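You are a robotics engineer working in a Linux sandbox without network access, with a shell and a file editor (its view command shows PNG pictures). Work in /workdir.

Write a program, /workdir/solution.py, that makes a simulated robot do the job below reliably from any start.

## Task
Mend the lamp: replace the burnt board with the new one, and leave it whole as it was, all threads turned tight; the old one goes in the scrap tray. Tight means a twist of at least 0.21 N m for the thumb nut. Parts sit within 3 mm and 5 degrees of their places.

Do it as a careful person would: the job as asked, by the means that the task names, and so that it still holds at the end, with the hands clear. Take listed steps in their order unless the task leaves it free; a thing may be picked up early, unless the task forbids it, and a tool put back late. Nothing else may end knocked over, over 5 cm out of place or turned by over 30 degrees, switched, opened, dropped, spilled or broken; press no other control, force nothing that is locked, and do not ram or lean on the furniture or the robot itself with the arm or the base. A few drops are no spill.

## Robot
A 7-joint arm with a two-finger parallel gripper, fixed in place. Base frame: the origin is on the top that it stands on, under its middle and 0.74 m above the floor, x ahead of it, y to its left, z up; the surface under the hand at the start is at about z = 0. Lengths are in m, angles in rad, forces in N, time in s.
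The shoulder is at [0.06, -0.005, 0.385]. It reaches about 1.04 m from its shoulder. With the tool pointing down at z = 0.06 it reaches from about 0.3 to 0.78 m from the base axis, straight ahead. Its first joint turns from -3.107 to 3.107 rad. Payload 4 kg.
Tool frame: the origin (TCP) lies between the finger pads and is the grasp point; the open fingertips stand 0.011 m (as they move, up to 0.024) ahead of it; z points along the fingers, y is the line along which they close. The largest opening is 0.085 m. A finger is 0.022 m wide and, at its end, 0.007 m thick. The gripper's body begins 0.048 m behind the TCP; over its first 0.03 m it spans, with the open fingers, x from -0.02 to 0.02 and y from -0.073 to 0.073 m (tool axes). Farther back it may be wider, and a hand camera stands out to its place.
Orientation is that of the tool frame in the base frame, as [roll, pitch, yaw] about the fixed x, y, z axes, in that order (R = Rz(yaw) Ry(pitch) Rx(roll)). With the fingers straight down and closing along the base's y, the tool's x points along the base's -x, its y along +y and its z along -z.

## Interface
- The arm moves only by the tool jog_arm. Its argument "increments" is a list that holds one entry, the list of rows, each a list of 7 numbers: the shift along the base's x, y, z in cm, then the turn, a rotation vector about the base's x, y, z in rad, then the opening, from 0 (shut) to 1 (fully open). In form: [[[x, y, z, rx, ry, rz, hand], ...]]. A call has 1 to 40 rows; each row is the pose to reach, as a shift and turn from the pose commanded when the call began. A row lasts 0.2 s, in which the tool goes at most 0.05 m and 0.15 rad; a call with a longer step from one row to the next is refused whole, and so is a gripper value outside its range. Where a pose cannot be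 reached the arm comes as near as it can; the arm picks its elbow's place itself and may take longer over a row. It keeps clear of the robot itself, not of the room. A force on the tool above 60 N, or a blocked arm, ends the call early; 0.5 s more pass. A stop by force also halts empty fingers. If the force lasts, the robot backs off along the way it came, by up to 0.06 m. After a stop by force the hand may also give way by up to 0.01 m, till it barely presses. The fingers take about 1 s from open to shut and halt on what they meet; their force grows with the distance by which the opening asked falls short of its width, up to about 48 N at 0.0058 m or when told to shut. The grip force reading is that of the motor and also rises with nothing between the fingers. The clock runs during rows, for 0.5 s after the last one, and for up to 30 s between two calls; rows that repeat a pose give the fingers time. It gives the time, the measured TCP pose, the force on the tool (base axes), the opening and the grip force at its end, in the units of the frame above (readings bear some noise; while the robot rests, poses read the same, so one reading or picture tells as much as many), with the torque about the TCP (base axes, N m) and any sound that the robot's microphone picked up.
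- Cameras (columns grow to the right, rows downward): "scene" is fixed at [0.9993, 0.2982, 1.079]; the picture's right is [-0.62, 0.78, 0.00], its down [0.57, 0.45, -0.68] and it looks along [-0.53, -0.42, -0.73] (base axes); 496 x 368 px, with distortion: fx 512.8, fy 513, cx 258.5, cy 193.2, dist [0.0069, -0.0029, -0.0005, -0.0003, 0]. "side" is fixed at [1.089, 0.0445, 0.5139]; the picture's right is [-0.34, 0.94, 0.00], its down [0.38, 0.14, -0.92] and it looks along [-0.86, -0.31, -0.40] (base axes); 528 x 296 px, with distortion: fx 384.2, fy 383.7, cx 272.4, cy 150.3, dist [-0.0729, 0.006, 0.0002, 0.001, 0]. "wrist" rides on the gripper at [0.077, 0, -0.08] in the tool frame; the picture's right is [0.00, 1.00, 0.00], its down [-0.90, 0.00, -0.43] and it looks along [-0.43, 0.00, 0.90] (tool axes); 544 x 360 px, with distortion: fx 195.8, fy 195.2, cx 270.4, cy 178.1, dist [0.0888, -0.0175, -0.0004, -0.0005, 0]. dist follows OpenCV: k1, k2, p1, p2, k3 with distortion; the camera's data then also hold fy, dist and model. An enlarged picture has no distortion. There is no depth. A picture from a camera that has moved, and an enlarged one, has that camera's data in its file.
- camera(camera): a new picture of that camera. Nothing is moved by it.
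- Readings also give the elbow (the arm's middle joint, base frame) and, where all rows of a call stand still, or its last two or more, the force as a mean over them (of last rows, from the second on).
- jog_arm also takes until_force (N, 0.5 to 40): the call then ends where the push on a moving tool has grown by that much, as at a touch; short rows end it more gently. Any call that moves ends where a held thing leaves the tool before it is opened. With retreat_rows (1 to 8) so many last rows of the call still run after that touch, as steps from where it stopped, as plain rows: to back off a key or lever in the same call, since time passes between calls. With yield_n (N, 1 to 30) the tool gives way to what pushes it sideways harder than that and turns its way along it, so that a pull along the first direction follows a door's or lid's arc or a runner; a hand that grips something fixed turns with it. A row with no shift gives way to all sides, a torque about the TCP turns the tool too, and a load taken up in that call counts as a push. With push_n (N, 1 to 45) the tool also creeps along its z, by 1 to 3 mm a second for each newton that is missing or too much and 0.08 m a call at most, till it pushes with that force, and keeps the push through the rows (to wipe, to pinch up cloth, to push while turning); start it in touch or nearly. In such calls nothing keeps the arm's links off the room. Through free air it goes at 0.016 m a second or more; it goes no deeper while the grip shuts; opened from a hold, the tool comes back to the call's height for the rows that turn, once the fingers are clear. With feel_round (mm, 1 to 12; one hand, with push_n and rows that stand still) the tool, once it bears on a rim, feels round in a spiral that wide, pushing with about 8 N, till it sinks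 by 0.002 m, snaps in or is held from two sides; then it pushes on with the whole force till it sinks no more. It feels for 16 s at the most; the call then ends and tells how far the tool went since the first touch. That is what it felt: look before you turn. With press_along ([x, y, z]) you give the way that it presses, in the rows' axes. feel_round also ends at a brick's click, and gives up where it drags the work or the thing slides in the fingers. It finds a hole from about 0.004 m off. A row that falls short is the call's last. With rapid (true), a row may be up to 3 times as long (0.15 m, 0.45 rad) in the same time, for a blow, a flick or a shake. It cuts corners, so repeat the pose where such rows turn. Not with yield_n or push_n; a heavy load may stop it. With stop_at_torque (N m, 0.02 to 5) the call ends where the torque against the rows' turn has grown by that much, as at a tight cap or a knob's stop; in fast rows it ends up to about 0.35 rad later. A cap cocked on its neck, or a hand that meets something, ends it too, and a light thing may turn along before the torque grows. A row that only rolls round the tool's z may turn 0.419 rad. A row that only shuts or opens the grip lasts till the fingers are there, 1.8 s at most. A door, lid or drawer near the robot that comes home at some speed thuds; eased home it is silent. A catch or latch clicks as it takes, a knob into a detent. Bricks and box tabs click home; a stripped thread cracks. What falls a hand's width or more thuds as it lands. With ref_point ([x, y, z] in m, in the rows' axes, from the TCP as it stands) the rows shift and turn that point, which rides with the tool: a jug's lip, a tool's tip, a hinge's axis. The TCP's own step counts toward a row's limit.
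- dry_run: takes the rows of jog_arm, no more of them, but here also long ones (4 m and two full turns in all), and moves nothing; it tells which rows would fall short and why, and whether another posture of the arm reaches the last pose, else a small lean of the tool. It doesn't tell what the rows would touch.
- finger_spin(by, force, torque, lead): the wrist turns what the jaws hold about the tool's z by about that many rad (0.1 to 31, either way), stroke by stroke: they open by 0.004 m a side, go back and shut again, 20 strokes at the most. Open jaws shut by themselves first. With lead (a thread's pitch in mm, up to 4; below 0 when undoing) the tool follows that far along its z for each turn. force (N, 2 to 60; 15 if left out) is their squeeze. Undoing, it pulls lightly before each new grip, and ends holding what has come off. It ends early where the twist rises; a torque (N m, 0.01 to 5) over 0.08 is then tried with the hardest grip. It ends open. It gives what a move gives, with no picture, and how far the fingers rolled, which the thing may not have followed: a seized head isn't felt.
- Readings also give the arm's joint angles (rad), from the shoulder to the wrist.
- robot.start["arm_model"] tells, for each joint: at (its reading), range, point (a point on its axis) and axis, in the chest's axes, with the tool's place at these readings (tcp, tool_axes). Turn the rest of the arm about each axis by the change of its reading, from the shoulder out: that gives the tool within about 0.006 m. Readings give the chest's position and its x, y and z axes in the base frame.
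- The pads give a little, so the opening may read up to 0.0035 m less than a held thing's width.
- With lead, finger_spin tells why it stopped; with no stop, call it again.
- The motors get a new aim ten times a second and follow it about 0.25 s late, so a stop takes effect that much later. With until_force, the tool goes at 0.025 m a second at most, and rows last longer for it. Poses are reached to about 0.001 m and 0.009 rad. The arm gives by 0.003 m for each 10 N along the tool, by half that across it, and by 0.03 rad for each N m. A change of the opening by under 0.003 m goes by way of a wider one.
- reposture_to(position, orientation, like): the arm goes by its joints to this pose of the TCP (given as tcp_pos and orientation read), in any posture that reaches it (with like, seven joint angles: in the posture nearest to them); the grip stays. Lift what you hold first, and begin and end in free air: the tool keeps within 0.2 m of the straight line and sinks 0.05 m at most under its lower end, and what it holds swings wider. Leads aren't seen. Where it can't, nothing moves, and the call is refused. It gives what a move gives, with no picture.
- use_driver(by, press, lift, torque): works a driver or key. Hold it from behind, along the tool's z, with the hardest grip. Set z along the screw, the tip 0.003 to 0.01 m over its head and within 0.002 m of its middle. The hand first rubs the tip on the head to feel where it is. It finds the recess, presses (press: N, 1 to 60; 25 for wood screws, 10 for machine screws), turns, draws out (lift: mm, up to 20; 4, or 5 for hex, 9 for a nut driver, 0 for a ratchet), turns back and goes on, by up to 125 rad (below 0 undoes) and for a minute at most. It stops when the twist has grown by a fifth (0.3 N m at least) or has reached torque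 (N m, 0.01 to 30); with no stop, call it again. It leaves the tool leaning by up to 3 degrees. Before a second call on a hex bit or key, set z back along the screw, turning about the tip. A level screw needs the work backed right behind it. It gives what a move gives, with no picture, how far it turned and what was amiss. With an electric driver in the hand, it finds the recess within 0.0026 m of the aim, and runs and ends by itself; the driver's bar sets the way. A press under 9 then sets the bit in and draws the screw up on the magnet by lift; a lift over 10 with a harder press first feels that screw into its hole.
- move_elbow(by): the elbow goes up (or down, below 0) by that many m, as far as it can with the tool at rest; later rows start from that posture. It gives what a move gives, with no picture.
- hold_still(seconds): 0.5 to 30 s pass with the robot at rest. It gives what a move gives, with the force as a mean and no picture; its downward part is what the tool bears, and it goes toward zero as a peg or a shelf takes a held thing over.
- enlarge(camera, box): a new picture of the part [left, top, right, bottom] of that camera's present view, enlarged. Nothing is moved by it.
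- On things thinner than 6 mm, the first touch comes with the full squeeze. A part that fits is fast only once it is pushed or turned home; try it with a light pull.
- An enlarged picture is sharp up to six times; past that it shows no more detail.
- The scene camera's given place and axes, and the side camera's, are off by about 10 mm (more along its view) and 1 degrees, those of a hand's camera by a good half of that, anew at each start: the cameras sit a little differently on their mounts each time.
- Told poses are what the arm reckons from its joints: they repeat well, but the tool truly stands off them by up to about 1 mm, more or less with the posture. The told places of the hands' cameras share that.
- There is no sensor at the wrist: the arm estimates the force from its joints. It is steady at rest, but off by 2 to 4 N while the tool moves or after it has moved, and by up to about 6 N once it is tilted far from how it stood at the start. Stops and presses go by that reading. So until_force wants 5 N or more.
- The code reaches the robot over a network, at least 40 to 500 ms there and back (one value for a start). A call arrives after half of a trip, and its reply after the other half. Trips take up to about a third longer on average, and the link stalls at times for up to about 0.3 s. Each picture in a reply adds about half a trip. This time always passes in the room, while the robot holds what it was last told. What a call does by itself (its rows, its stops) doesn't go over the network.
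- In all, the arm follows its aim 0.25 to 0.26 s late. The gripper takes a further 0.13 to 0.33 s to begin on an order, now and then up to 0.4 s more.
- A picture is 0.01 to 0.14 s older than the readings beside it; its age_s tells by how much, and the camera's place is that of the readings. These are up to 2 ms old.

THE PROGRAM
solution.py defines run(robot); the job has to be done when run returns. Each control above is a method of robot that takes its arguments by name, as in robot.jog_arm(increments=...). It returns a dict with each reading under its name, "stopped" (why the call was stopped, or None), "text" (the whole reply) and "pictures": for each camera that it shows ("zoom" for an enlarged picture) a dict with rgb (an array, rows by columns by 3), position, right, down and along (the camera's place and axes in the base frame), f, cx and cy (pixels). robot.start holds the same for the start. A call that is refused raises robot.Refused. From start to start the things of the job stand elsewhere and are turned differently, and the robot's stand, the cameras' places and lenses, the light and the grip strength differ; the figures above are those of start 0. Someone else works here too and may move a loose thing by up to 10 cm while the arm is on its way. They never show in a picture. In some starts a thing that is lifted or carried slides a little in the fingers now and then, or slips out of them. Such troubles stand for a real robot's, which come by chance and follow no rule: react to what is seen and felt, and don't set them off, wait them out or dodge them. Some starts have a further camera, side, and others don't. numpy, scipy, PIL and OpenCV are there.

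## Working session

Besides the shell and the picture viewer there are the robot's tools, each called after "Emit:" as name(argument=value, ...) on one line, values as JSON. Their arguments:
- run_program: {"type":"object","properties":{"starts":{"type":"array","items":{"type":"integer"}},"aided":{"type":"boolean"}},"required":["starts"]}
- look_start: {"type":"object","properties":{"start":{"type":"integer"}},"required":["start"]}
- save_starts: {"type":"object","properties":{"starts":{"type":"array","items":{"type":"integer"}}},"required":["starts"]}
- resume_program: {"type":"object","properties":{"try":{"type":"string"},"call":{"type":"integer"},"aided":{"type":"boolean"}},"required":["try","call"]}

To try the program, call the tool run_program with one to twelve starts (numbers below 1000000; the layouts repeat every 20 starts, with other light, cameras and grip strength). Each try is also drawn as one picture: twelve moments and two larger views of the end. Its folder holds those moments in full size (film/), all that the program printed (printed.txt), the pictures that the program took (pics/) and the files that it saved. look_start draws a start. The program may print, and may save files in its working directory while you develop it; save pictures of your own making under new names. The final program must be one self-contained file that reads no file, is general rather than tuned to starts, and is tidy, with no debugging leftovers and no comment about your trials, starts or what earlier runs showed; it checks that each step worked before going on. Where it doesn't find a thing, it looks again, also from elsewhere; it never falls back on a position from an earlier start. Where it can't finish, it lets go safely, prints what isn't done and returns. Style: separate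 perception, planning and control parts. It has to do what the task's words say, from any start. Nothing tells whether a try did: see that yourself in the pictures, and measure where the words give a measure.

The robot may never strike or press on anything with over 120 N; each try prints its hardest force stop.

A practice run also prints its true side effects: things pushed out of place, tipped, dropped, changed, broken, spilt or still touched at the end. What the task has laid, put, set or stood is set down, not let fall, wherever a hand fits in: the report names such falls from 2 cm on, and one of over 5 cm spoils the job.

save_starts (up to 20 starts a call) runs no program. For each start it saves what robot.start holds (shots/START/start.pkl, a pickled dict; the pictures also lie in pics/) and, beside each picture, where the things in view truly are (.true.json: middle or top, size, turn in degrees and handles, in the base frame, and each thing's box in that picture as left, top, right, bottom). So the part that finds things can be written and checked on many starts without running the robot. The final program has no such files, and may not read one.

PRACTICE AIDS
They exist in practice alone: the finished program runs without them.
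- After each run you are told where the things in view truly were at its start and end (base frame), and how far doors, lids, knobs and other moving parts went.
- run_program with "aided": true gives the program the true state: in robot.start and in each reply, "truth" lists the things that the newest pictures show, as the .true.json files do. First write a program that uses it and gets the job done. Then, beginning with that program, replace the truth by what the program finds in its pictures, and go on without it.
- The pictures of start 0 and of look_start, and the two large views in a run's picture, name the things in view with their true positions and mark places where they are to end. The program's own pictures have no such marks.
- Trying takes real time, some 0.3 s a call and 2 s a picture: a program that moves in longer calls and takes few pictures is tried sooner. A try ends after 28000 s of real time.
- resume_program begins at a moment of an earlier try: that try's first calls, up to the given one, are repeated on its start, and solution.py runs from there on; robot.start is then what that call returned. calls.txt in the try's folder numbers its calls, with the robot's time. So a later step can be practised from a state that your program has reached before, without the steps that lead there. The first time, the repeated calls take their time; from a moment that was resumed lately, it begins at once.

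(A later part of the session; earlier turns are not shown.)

Emit:
run_program(starts=[84,85,86,87,88,89,90,91,92,93,94,95], aided=true)

```text
start 84: the program ran to its end; ended at 3718 s after 1318 calls; force stops 0; side effects: none; picture: runs/027_start84/film.png
truly, at the start (base frame, m): board middle [0.911, -0.161, 0.009], turned 86.0 degrees; reflector middle [0.55, -0.187, 0.08], turned -180.0 degrees; amber shield middle [0.55, -0.187, 0.096], turned -180.0 degrees; thumb nut middle [0.635, -0.187, 0.113], turned -180.0 degrees; thumb nut middle [0.465, -0.187, 0.113], turned -180.0 degrees; burnt board middle [0.55, -0.187, 0.064], turned -180.0 degrees; scrap top [0.17, -0.24, 0.004], turned -180.0 degrees; lid middle [0.27, -0.05, 0.164], turned 173.0 degrees; full ink bottle middle [0.27, -0.05, 0.084], turned 173.0 degrees
truly, at the end (base frame, m): board middle [0.551, -0.187, 0.064], turned -180.0 degrees; reflector middle [0.549, -0.187, 0.08], turned 180.0 degrees; lamp window middle [0.55, -0.186, 0.093], turned -180.0 degrees; amber shield middle [0.549, -0.093, 0.007], turned 173.0 degrees; thumb nut middle [0.717, -0.113, 0.01], turned -156.0 degrees; thumb nut middle [0.355, -0.111, 0.01], turned -75.0 degrees; burnt board middle [0.172, -0.24, 0.013], turned -179.0 degrees; scrap top [0.17, -0.24, 0.004], turned -180.0 degrees; lid middle [0.27, -0.05, 0.164], turned 173.0 degrees; full ink bottle middle [0.27, -0.05, 0.084], turned 173.0 degrees; leaflet middle [0.609, -0.491, 0.133], turned -179.0 degrees
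9 lines; last: Stopped: the shield could not be put where it belongs. Not done: fit the shield; screw on the first thumb nut;

start 85: the program ran to its end; ended at 2610 s after 1142 calls; force stops 0; side effects: none; picture: runs/027_start85/film.png
truly, at the start (base frame, m): board middle [0.727, 0.512, 0.009], turned 168.0 degrees; reflector middle [0.521, 0.257, 0.08], turned -135.0 degrees; lamp window middle [0.521, 0.257, 0.093], turned -135.0 degrees; amber shield middle [0.521, 0.257, 0.096], turned -135.0 degrees; thumb nut middle [0.581, 0.317, 0.113], turned -135.0 degrees; thumb nut middle [0.461, 0.197, 0.113], turned -135.0 degrees; burnt board middle [0.521, 0.257, 0.064], turned -135.0 degrees; scrap top [0.29, -0.05, 0.004], turned -135.0 degrees; lid middle [0.226, 0.156, 0.164], turned -142.0 degrees; full ink bottle middle [0.226, 0.156, 0.084], turned -142.0 degrees
truly, at the end (base frame, m): board middle [0.522, 0.257, 0.064], turned -135.0 degrees; reflector middle [0.522, 0.257, 0.08], turned -135.0 degrees; lamp window middle [0.522, 0.257, 0.093], turned -135.0 degrees; amber shield middle [0.521, 0.256, 0.096], turned -135.0 degrees; thumb nut middle [0.581, 0.317, 0.113], turned 0.0 degrees; thumb nut middle [0.461, 0.197, 0.113], turned 153.0 degrees; burnt board middle [0.29, -0.048, 0.013], turned -135.0 degrees; scrap top [0.29, -0.05, 0.004], turned -135.0 degrees; lid middle [0.226, 0.156, 0.164], turned -142.0 degrees; leaflet middle [0.777, 0.126, 0.133], turned -150.0 degrees; full ink bottle middle [0.226, 0.156, 0.084], turned -142.0 degrees
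12 lines; last: The lamp is mended and the burnt board is in the scrap tray.

start 86: the program ran to its end; ended at 2427 s after 1055 calls; force stops 0; side effects: none; picture: runs/027_start86/film.png
truly, at the start (base frame, m): board middle [0.303, 0.328, 0.009], turned -166.0 degrees; reflector middle [0.4, 0.137, 0.08], turned 0.0 degrees; lamp window middle [0.4, 0.137, 0.093], turned 0.0 degrees; amber shield middle [0.4, 0.137, 0.096], turned 0.0 degrees; thumb nut middle [0.315, 0.137, 0.113], turned 0.0 degrees; thumb nut middle [0.485, 0.137, 0.113], turned 0.0 degrees; burnt board middle [0.4, 0.137, 0.064], turned 0.0 degrees; scrap top [0.78, 0.19, 0.004], turned 0.0 degrees; leaflet middle [0.435, 0.506, 0.133], turned -1.0 degrees
truly, at the end (base frame, m): 
6 lines; last: Stopped: the shield could not be put where it belongs. Not done: fit the shield; screw on the first thumb nut;

start 87: the program ran to its end; ended at 2667 s after 1218 calls; force stops 0; side effects: none; picture: runs/027_start87/film.png
truly, at the start (base frame, m): board middle [0.861, -0.33, 0.009], turned -156.0 degrees; reflector middle [0.5, -0.187, 0.08], turned -180.0 degrees; lamp window middle [0.5, -0.187, 0.093], turned -180.0 degrees; amber shield middle [0.5, -0.187, 0.096], turned -180.0 degrees; thumb nut middle [0.585, -0.187, 0.113], turned -180.0 degrees; thumb nut middle [0.415, -0.187, 0.113], turned -180.0 degrees; burnt board middle [0.5, -0.187, 0.064], turned -180.0 degrees; scrap top [0.12, -0.24, 0.004], turned -180.0 degrees; leaflet middle [0.421, -0.533, 0.133], turned 170.0 degrees; lid middle [0.22, -0.05, 0.164], turned 173.0 degrees; scrap tray middle [0.12, -0.24, 0.015], turned -180.0 degrees
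truly, at the end (base frame, m): board middle [0.501, -0.187, 0.064], turned -180.0 degrees; reflector middle [0.5, -0.187, 0.08], turned 180.0 degrees; lamp window middle [0.5, -0.187, 0.093], turned 180.0 degrees; amber shield middle [0.5, -0.187, 0.096], turned 180.0 degrees; thumb nut middle [0.585, -0.187, 0.113], turned 14.0 degrees; thumb nut middle [0.415, -0.187, 0.113], turned 179.0 degrees; burnt board middle [0.121, -0.24, 0.013], turned -180.0 degrees; scrap top [0.12, -0.24, 0.004], turned -180.0 degrees; lid middle [0.22, -0.05, 0.164], turned 173.0 degrees; full ink bottle middle [0.22, -0.05, 0.084], turned 173.0 degrees; leaflet middle [0.421, -0.533, 0.133], turned 170.0 degrees
11 lines; last: The lamp is mended and the burnt board is in the scrap tray.

start 88: the program ran to its end; ended at 2067 s after 1011 calls; force stops 0; side effects: none; picture: runs/027_start88/film.png
truly, at the start (base frame, m): board middle [0.395, -0.038, 0.009], turned -40.0 degrees; reflector middle [0.469, 0.238, 0.08], turned 45.0 degrees; lamp window middle [0.469, 0.238, 0.093], turned 45.0 degrees; amber shield middle [0.469, 0.238, 0.096], turned 45.0 degrees; thumb nut middle [0.409, 0.178, 0.113], turned 45.0 degrees; thumb nut middle [0.529, 0.299, 0.113], turned 45.0 degrees; burnt board middle [0.469, 0.238, 0.064], turned 45.0 degrees; scrap top [0.7, 0.545, 0.004], turned 45.0 degrees
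truly, at the end (base frame, m): board middle [0.469, 0.239, 0.064], turned 45.0 degrees; reflector middle [0.469, 0.239, 0.08], turned 45.0 degrees; lamp window middle [0.469, 0.238, 0.093], turned 45.0 degrees; amber shield middle [0.47, 0.238, 0.096], turned 45.0 degrees; thumb nut middle [0.409, 0.178, 0.113], turned 64.0 degrees; thumb nut middle [0.529, 0.299, 0.113], turned 93.0 degrees; burnt board middle [0.701, 0.547, 0.013], turned 46.0 degrees; scrap top [0.703, 0.549, 0.004], turned 46.0 degrees; lid middle [0.764, 0.34, 0.164], turned 38.0 degrees; leaflet middle [0.207, 0.404, 0.133], turned 27.0 degrees; full ink bottle middle [0.764, 0.34, 0.084], turned 38.0 degrees
8 lines; last: The lamp is mended and the burnt board is in the scrap tray.

start 89: the program ran to its end; ended at 1823 s after 941 calls; force stops 0; side effects: none; picture: runs/027_start89/film.png
truly, at the start (base frame, m): board middle [0.762, -0.117, 0.009], turned -162.0 degrees; reflector middle [0.55, -0.187, 0.08], turned -180.0 degrees; amber shield middle [0.55, -0.187, 0.096], turned -180.0 degrees; thumb nut middle [0.635, -0.187, 0.113], turned -180.0 degrees; thumb nut middle [0.465, -0.187, 0.113], turned -180.0 degrees; burnt board middle [0.55, -0.187, 0.064], turned -180.0 degrees; scrap top [0.17, -0.24, 0.004], turned -180.0 degrees; lid middle [0.27, -0.05, 0.164], turned 173.0 degrees; leaflet middle [0.644, -0.46, 0.133], turned -168.0 degrees; full ink bottle middle [0.27, -0.05, 0.084], turned 173.0 degrees; scrap tray middle [0.17, -0.24, 0.015], turned -180.0 degrees
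truly, at the end (base frame, m): board middle [0.551, -0.186, 0.064], turned 180.0 degrees; reflector middle [0.55, -0.187, 0.08], turned 180.0 degrees; amber shield middle [0.55, -0.187, 0.096], turned 180.0 degrees; thumb nut middle [0.635, -0.187, 0.113], turned -166.0 degrees; thumb nut middle [0.465, -0.187, 0.113], turned 161.0 degrees; burnt board middle [0.172, -0.24, 0.013], turned 179.0 degrees; scrap top [0.17, -0.24, 0.004], turned -180.0 degrees; lid middle [0.27, -0.05, 0.164], turned 173.0 degrees; leaflet middle [0.644, -0.46, 0.133], turned -168.0 degrees; full ink bottle middle [0.27, -0.05, 0.084], turned 173.0 degrees
9 lines; last: The lamp is mended and the burnt board is in the scrap tray.

start 90: the program ran to its end; ended at 1803 s after 893 calls; force stops 0; side effects: none; picture: runs/027_start90/film.png
truly, at the start (base frame, m): board middle [0.281, -0.095, 0.009], turned -151.0 degrees; reflector middle [0.5, -0.163, 0.08], turned 0.0 degrees; lamp window middle [0.5, -0.163, 0.093], turned 0.0 degrees; amber shield middle [0.5, -0.163, 0.096], turned 0.0 degrees; thumb nut middle [0.415, -0.163, 0.113], turned 0.0 degrees; thumb nut middle [0.585, -0.163, 0.113], turned 0.0 degrees; burnt board middle [0.5, -0.163, 0.064], turned 0.0 degrees; scrap top [0.88, -0.11, 0.004], turned 0.0 degrees; leaflet middle [0.404, 0.121, 0.133], turned -7.0 degrees
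truly, at the end (base frame, m): board middle [0.501, -0.163, 0.064], turned 180.0 degrees; reflector middle [0.5, -0.163, 0.08], turned 0.0 degrees; lamp window middle [0.499, -0.163, 0.093], turned 0.0 degrees; amber shield middle [0.5, -0.163, 0.096], turned 0.0 degrees; thumb nut middle [0.415, -0.163, 0.113], turned -34.0 degrees; thumb nut middle [0.585, -0.163, 0.113], turned -4.0 degrees; burnt board middle [0.885, -0.11, 0.013], turned 0.0 degrees; scrap top [0.88, -0.11, 0.004], turned 0.0 degrees; lid middle [0.78, -0.3, 0.164], turned -7.0 degrees; leaflet middle [0.404, 0.121, 0.133], turned -7.0 degrees; full ink bottle middle [0.78, -0.3, 0.084], turned -7.0 degrees
9 lines; last: The lamp is mended and the burnt board is in the scrap tray.

start 91: the program ran to its end; ended at 1789 s after 974 calls; force stops 0; side effects: none; picture: runs/027_start91/film.png
truly, at the start (base frame, m): board middle [0.034, 0.296, 0.009], turned -166.0 degrees; reflector middle [0.45, 0.187, 0.08], turned 0.0 degrees; lamp window middle [0.45, 0.187, 0.093], turned 0.0 degrees; amber shield middle [0.45, 0.187, 0.096], turned 0.0 degrees; thumb nut middle [0.365, 0.187, 0.113], turned 0.0 degrees; thumb nut middle [0.535, 0.187, 0.113], turned 0.0 degrees; burnt board middle [0.45, 0.187, 0.064], turned 0.0 degrees; scrap top [0.83, 0.24, 0.004], turned 0.0 degrees; lid middle [0.73, 0.05, 0.164], turned -7.0 degrees; full ink bottle middle [0.73, 0.05, 0.084], turned -7.0 degrees; leaflet middle [0.415, 0.496, 0.133], turned 6.0 degrees; scrap tray middle [0.83, 0.24, 0.015], turned 0.0 degrees
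truly, at the end (base frame, m): board middle [0.451, 0.187, 0.064], turned 180.0 degrees; reflector middle [0.45, 0.187, 0.08], turned 0.0 degrees; lamp window middle [0.45, 0.187, 0.093], turned 0.0 degrees; amber shield middle [0.45, 0.187, 0.096], turned 0.0 degrees; thumb nut middle [0.365, 0.187, 0.113], turned -68.0 degrees; thumb nut middle [0.535, 0.187, 0.113], turned 103.0 degrees; burnt board middle [0.829, 0.238, 0.013], turned 0.0 degrees; scrap top [0.83, 0.24, 0.004], turned 0.0 degrees; lid middle [0.73, 0.05, 0.164], turned -7.0 degrees; leaflet middle [0.415, 0.496, 0.133], turned 6.0 degrees; full ink bottle middle [0.73, 0.05, 0.084], turned -7.0 degrees
8 lines; last: The lamp is mended and the burnt board is in the scrap tray.

start 92: the program ran to its end; ended at 1813 s after 1010 calls; force stops 0; side effects: none; picture: runs/027_start92/film.png
truly, at the start (base frame, m): board middle [0.27, -0.226, 0.009], turned 176.0 degrees; reflector middle [0.5, -0.163, 0.08], turned 0.0 degrees; lamp window middle [0.5, -0.163, 0.093], turned 0.0 degrees; amber shield middle [0.5, -0.163, 0.096], turned 0.0 degrees; thumb nut middle [0.415, -0.163, 0.113], turned 0.0 degrees; thumb nut middle [0.585, -0.163, 0.113], turned 0.0 degrees; burnt board middle [0.5, -0.163, 0.064], turned 0.0 degrees; scrap top [0.88, -0.11, 0.004], turned 0.0 degrees; leaflet middle [0.49, 0.059, 0.133], turned -19.0 degrees
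truly, at the end (base frame, m): board middle [0.501, -0.164, 0.064], turned -180.0 degrees; reflector middle [0.5, -0.163, 0.08], turned 0.0 degrees; lamp window middle [0.5, -0.163, 0.093], turned 0.0 degrees; amber shield middle [0.501, -0.164, 0.096], turned 0.0 degrees; thumb nut middle [0.415, -0.163, 0.113], turned -31.0 degrees; thumb nut middle [0.585, -0.163, 0.113], turned -6.0 degrees; burnt board middle [0.881, -0.111, 0.013], turned 0.0 degrees; scrap top [0.88, -0.11, 0.004], turned 0.0 degrees; leaflet middle [0.49, 0.059, 0.133], turned -19.0 degrees; lid middle [0.78, -0.3, 0.164], turned -7.0 degrees; full ink bottle middle [0.78, -0.3, 0.084], turned -7.0 degrees
8 lines; last: The lamp is mended and the burnt board is in the scrap tray.

start 93: the program ran to its end; ended at 1857 s after 905 calls; force stops 0; side effects: none; picture: runs/027_start93/film.png
truly, at the start (base frame, m): board middle [0.935, -0.201, 0.009], turned 124.0 degrees; reflector middle [0.55, -0.187, 0.08], turned -180.0 degrees; amber shield middle [0.55, -0.187, 0.096], turned -180.0 degrees; thumb nut middle [0.635, -0.187, 0.113], turned 180.0 degrees; thumb nut middle [0.465, -0.187, 0.113], turned 180.0 degrees; burnt board middle [0.55, -0.187, 0.064], turned -180.0 degrees; scrap top [0.17, -0.24, 0.004], turned 180.0 degrees; lid middle [0.27, -0.05, 0.164], turned 173.0 degrees; full ink bottle middle [0.27, -0.05, 0.084], turned 173.0 degrees
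truly, at the end (base frame, m): board middle [0.551, -0.187, 0.064], turned 180.0 degrees; reflector middle [0.55, -0.187, 0.08], turned -179.0 degrees; amber shield middle [0.549, -0.188, 0.096], turned 180.0 degrees; thumb nut middle [0.635, -0.187, 0.113], turned 102.0 degrees; thumb nut middle [0.465, -0.187, 0.113], turned 48.0 degrees; burnt board middle [0.172, -0.24, 0.013], turned -180.0 degrees; scrap top [0.17, -0.24, 0.004], turned -180.0 degrees; lid middle [0.27, -0.05, 0.164], turned 173.0 degrees; leaflet middle [0.437, -0.495, 0.133], turned 177.0 degrees; full ink bottle middle [0.27, -0.05, 0.084], turned 173.0 degrees
7 lines; last: The lamp is mended and the burnt board is in the scrap tray.

start 94: the program ran to its end; ended at 1995 s after 949 calls; force stops 0; side effects: none; picture: runs/027_start94/film.png
truly, at the start (base frame, m): board middle [0.276, 0.114, 0.009], turned 156.0 degrees; reflector middle [0.469, 0.238, 0.08], turned 45.0 degrees; lamp window middle [0.469, 0.238, 0.093], turned 45.0 degrees; amber shield middle [0.469, 0.238, 0.096], turned 45.0 degrees; thumb nut middle [0.409, 0.178, 0.113], turned 45.0 degrees; thumb nut middle [0.529, 0.299, 0.113], turned 45.0 degrees; burnt board middle [0.469, 0.238, 0.064], turned 45.0 degrees; scrap top [0.7, 0.545, 0.004], turned 45.0 degrees; lid middle [0.764, 0.34, 0.164], turned 38.0 degrees; full ink bottle middle [0.764, 0.34, 0.084], turned 38.0 degrees
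truly, at the end (base frame, m): board middle [0.469, 0.239, 0.064], turned -135.0 degrees; reflector middle [0.469, 0.239, 0.08], turned 45.0 degrees; lamp window middle [0.468, 0.239, 0.093], turned 45.0 degrees; amber shield middle [0.469, 0.238, 0.096], turned 45.0 degrees; thumb nut middle [0.409, 0.178, 0.113], turned -18.0 degrees; thumb nut middle [0.529, 0.299, 0.113], turned 116.0 degrees; burnt board middle [0.701, 0.545, 0.013], turned 45.0 degrees; scrap top [0.7, 0.545, 0.004], turned 45.0 degrees; lid middle [0.764, 0.34, 0.164], turned 38.0 degrees; leaflet middle [0.26, 0.455, 0.133], turned 45.0 degrees; full ink bottle middle [0.764, 0.34, 0.084], turned 38.0 degrees
7 lines; last: The lamp is mended and the burnt board is in the scrap tray.

start 95: the program ran to its end; ended at 2018 s after 1076 calls; force stops 0; side effects: none; picture: runs/027_start95/film.png
truly, at the start (base frame, m): board middle [0.296, -0.091, 0.009], turned 103.0 degrees; reflector middle [0.469, 0.238, 0.08], turned 45.0 degrees; lamp window middle [0.469, 0.238, 0.093], turned 45.0 degrees; amber shield middle [0.469, 0.238, 0.096], turned 45.0 degrees; thumb nut middle [0.409, 0.178, 0.113], turned 45.0 degrees; thumb nut middle [0.529, 0.299, 0.113], turned 45.0 degrees; burnt board middle [0.469, 0.238, 0.064], turned 45.0 degrees; scrap top [0.7, 0.545, 0.004], turned 45.0 degrees; leaflet middle [0.199, 0.454, 0.133], turned 33.0 degrees
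truly, at the end (base frame, m): board middle [0.469, 0.239, 0.064], turned 45.0 degrees; reflector middle [0.469, 0.238, 0.08], turned 45.0 degrees; lamp window middle [0.468, 0.239, 0.093], turned 45.0 degrees; amber shield middle [0.468, 0.238, 0.096], turned 45.0 degrees; thumb nut middle [0.409, 0.178, 0.113], turned -69.0 degrees; thumb nut middle [0.529, 0.299, 0.113], turned 72.0 degrees; burnt board middle [0.701, 0.545, 0.013], turned 45.0 degrees; scrap top [0.7, 0.545, 0.004], turned 45.0 degrees; lid middle [0.764, 0.34, 0.164], turned 38.0 degrees; full ink bottle middle [0.764, 0.34, 0.084], turned 38.0 degrees; leaflet middle [0.199, 0.454, 0.133], turned 33.0 degrees
11 lines; last: The lamp is mended and the burnt board is in the scrap tray.
```

```bash
cd /workdir && cp bak/solution_023.py solution.py; python3 t22.py 027 | wc -l; python3 t22.py 027_start84 027_start86 | cut -c1-140; grep "PRINT Trying" runs/027_*/log.txt | grep -v "slipped\|no longer" | cut -c15-120; for s in 84 86; do echo == $s; grep -n "shield\|SHIELD\|let go" runs/027_start$s/log.txt | sed 's/^[0-9]*://' | cut -c1-170 | tail -22; done
```

```text
61
027 84  266 inj shield     z 36 st2 tk0 tr0   107 550.3 -187.0 93.0 0.0 0.93 err [0.3 0. 0. ] yaw -0.1 true tilt 0
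027 84  331 inj reflector  z 88 st15 tk1 tr0     - 466.9 -117.1 15.5 18.0 0.70 err [-0.1 -2.1 1.5] yaw -0.1 true tilt 162
027 84  497 inj reflector  z 66 st2 tk1 tr0     - 462.1 -58.7 22.0 1.0 0.78 err [ 0.1 -0.7 1. ] yaw -0.2 true tilt 180
027 84  532 inj reflector  z 38 st2 tk0 tr0    94 171.1 -240.3 15.0 0.0 0.97 
027 84  573 inj burnt boar z 67 st8 tk1 tr0   306 352.0 -270.4 9.0 180.0 0.85 err [ 0. -0.4 -0. ] yaw -0.1 true tilt 0
027 84  782 inj window     z145 st2 tk0 tr0    66 555.0 -61.3 6.7 0.1 0.90 err [-0. -0.3 -0.3] yaw -0.2 true tilt 0
027 84  819 inj shield     z150 st38 tk0 tr0     - 
027 86  251 inj shield     z 13 st2 tk0 tr0    58 400.6 137.2 93.0 0.0 0.96 err [ 0.6 0.2 -0. ] yaw -0.2 true tilt 0
027 86  288 inj window     z121 st2 tk0 tr0    52 400.8 137.0 80.0 0.0 0.93 err [ 0.8 -0.  0. ] yaw -0.3 true tilt 0
027 86  354 inj burnt boar z 70 st4 tk1 tr0   198 615.2 178.9 9.0 180.0 0.90 err [215.2 41.9 -68. ] yaw -4.8 true tilt 0
027 86  491 NAT window     z122 st2 tk1 tr0    86 558.8 261.7 6.1 0.0 0.97 err [ 0.8 -0.3 0.1] yaw 0.0 true tilt 180
027 86  556 inj shield     z148 st38 tk0 tr0     - 
84/log.txt:[727 1902s] PRINT Trying again: the fingers met something beside the reflector.
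== 84
[1184 3293s] hunt shield  q [0.1 0.9 0.2 1.7 0.2 0.4 0.3]
[1184 3293s] study shield [ 0.48  -0.085  0.   ] {'close': False} q [0.1 0.9 0.2 1.7 0.2 0.4 0.3]
[1194 3311s] study shield [ 0.549 -0.094  0.007] {'close': True} q [ 0.1  0.5  0.4  1.9 -0.3  0.8 -0.9]
[1203 3355s] nudge shield  q [-0.4  0.8 -0.3  1.7  0.3  0.7  0.9]
[1210 3382s] hunt shield  q [ 0.4  1.   0.6  1.8 -0.5  0.2 -1. ]
[1210 3382s] study shield [ 0.48  -0.085  0.   ] {'close': False} q [ 0.4  1.   0.6  1.8 -0.5  0.2 -1. ]
[1220 3400s] study shield [ 0.549 -0.094  0.007] {'close': True} q [-0.3  0.5 -0.1  1.8  0.1  0.8  1.1]
[1229 3440s] nudge shield  q [ 0.1  0.9  0.5  1.7 -0.6  0.8 -0.7]
[1236 3465s] hunt shield  q [ 0.4  1.   0.5  1.8 -0.1  0.2 -0.1]
[1236 3465s] study shield [ 0.48  -0.085  0.   ] {'close': False} q [ 0.4  1.   0.5  1.8 -0.1  0.2 -0.1]
[1246 3483s] study shield [ 0.549 -0.094  0.007] {'close': True} q [-0.2  0.5  0.   1.8 -0.   0.8  1.2]
[1255 3523s] nudge shield  q [ 0.2  0.9  0.6  1.7 -0.7  0.8 -0.6]
[1262 3546s] hunt shield  q [ 0.9  1.4  0.9  2.  -0.7 -0.  -0.7]
[1262 3546s] study shield [ 0.48  -0.085  0.   ] {'close': False} q [ 0.9  1.4  0.9  2.  -0.7 -0.  -0.7]
[1272 3564s] study shield [ 0.549 -0.094  0.007] {'close': True} q [-0.1  0.5  0.1  1.9 -0.1  0.8  1.3]
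[1281 3603s] nudge shield  q [ 0.2  0.9  0.7  1.7 -0.8  0.8 -0.6]
[1288 3630s] hunt shield  q [ 0.1  0.9  0.3  1.7 -0.   0.3  1.1]
[1288 3630s] study shield [ 0.48  -0.085  0.   ] {'close': False} q [ 0.1  0.9  0.3  1.7 -0.   0.3  1.1]
[1301 3656s] study shield [ 0.549 -0.094  0.007] {'close': True} q [ 0.1  0.5  0.4  1.9 -0.3  0.8 -1. ]
[1310 3694s] nudge shield  q [-0.4  0.8 -0.3  1.7  0.4  0.7  0.9]
<run_path>.GiveUp: the shield could not be put where it belongs
[1317 3715s] PRINT Stopped: the shield could not be put where it belongs. Not done: fit the shield; screw on the first thumb nut; screw the second thumb nut tight; screw 
== 86
[924 2079s] hunt shield  q [-0.5  0.9 -0.6  2.2  0.7  0.3  0.8]
[924 2079s] study shield [0.517 0.053 0.   ] {'close': False} q [-0.5  0.9 -0.6  2.2  0.7  0.3  0.8]
[934 2097s] study shield [0.447 0.045 0.007] {'close': True} q [ 0.1  0.6 -0.   1.7  0.   0.8 -1.2]
[943 2142s] nudge shield  q [-0.3  0.9 -0.7  1.8  0.7  0.9  0.6]
[950 2172s] hunt shield  q [-0.4  1.1 -0.3  1.7 -0.   1.  -0.4]
[950 2172s] study shield [0.517 0.053 0.   ] {'close': False} q [-0.4  1.1 -0.3  1.7 -0.   1.  -0.4]
[960 2190s] study shield [0.447 0.045 0.007] {'close': True} q [-0.3  0.7 -0.7  1.7  0.5  0.9  0.7]
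[969 2214s] nudge shield  q [ 0.1  0.8  0.1  1.8 -0.1  0.7 -1.1]
[976 2239s] hunt shield  q [-0.4  1.1 -0.3  1.7 -0.   1.  -0.3]
[976 2239s] study shield [0.517 0.053 0.   ] {'close': False} q [-0.4  1.1 -0.3  1.7 -0.   1.  -0.3]
[986 2258s] study shield [0.447 0.045 0.007] {'close': True} q [-0.3  0.7 -0.7  1.7  0.5  0.9  0.8]
[995 2278s] nudge shield  q [ 0.2  0.8  0.1  1.8 -0.1  0.7 -1.1]
[1002 2302s] hunt shield  q [-0.1  0.8 -0.1  2.  -0.2  0.5 -0.9]
[1002 2302s] study shield [0.517 0.053 0.   ] {'close': False} q [-0.1  0.8 -0.1  2.  -0.2  0.5 -0.9]
[1012 2320s] study shield [0.447 0.045 0.007] {'close': True} q [-0.3  0.6 -0.6  1.7  0.4  0.9  0.8]
[1021 2341s] nudge shield  q [ 0.2  0.8  0.2  1.8 -0.2  0.8 -1.1]
[1028 2366s] hunt shield  q [-0.1  0.8 -0.   2.  -0.3  0.5 -0.8]
[1028 2366s] study shield [0.517 0.053 0.   ] {'close': False} q [-0.1  0.8 -0.   2.  -0.3  0.5 -0.8]
[1038 2383s] study shield [0.447 0.045 0.007] {'close': True} q [-0.2  0.6 -0.5  1.7  0.4  0.9  0.9]
[1047 2402s] nudge shield  q [ 0.3  0.8  0.2  1.8 -0.2  0.8 -1. ]
<run_path>.GiveUp: the shield could not be put where it belongs
[1054 2424s] PRINT Stopped: the shield could not be put where it belongs. Not done: fit the shield; screw on the first thumb nut; screw the second thumb nut tight; screw 
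```

```bash
cd /workdir && ls && wc -l src/*
```

```text
__pycache__
bak
bench.py
bench2.py
bench3.py
build.py
dev.py
edit.py
exp.py
lint.py
mont.py
pics
runs
shots
solution.py
src
start0
t1.py
t10.py
t11.py
t12.py
t13.py
t14.py
t15.py
t16.py
t17.py
t18.py
t19.py
t2.py
t20.py
t21.py
t22.py
t23.py
t24.py
t25.py
t26.py
t27.py
t28.py
t29.py
t3.py
t30.py
t4.py
t5.py
t6.py
t7.py
t8.py
t9.py
tmp
xlib.py
   149 src/00_head.py
   228 src/10_models.py
   257 src/20_vision.py
   185 src/25_colour.py
   134 src/30_recognise.py
   499 src/40_planning.py
   102 src/50_control.py
   157 src/60_scout.py
   297 src/65_hands.py
   175 src/70_job.py
   104 src/95_dev.py
    59 src/96_dev_scen.py
  2346 total
```

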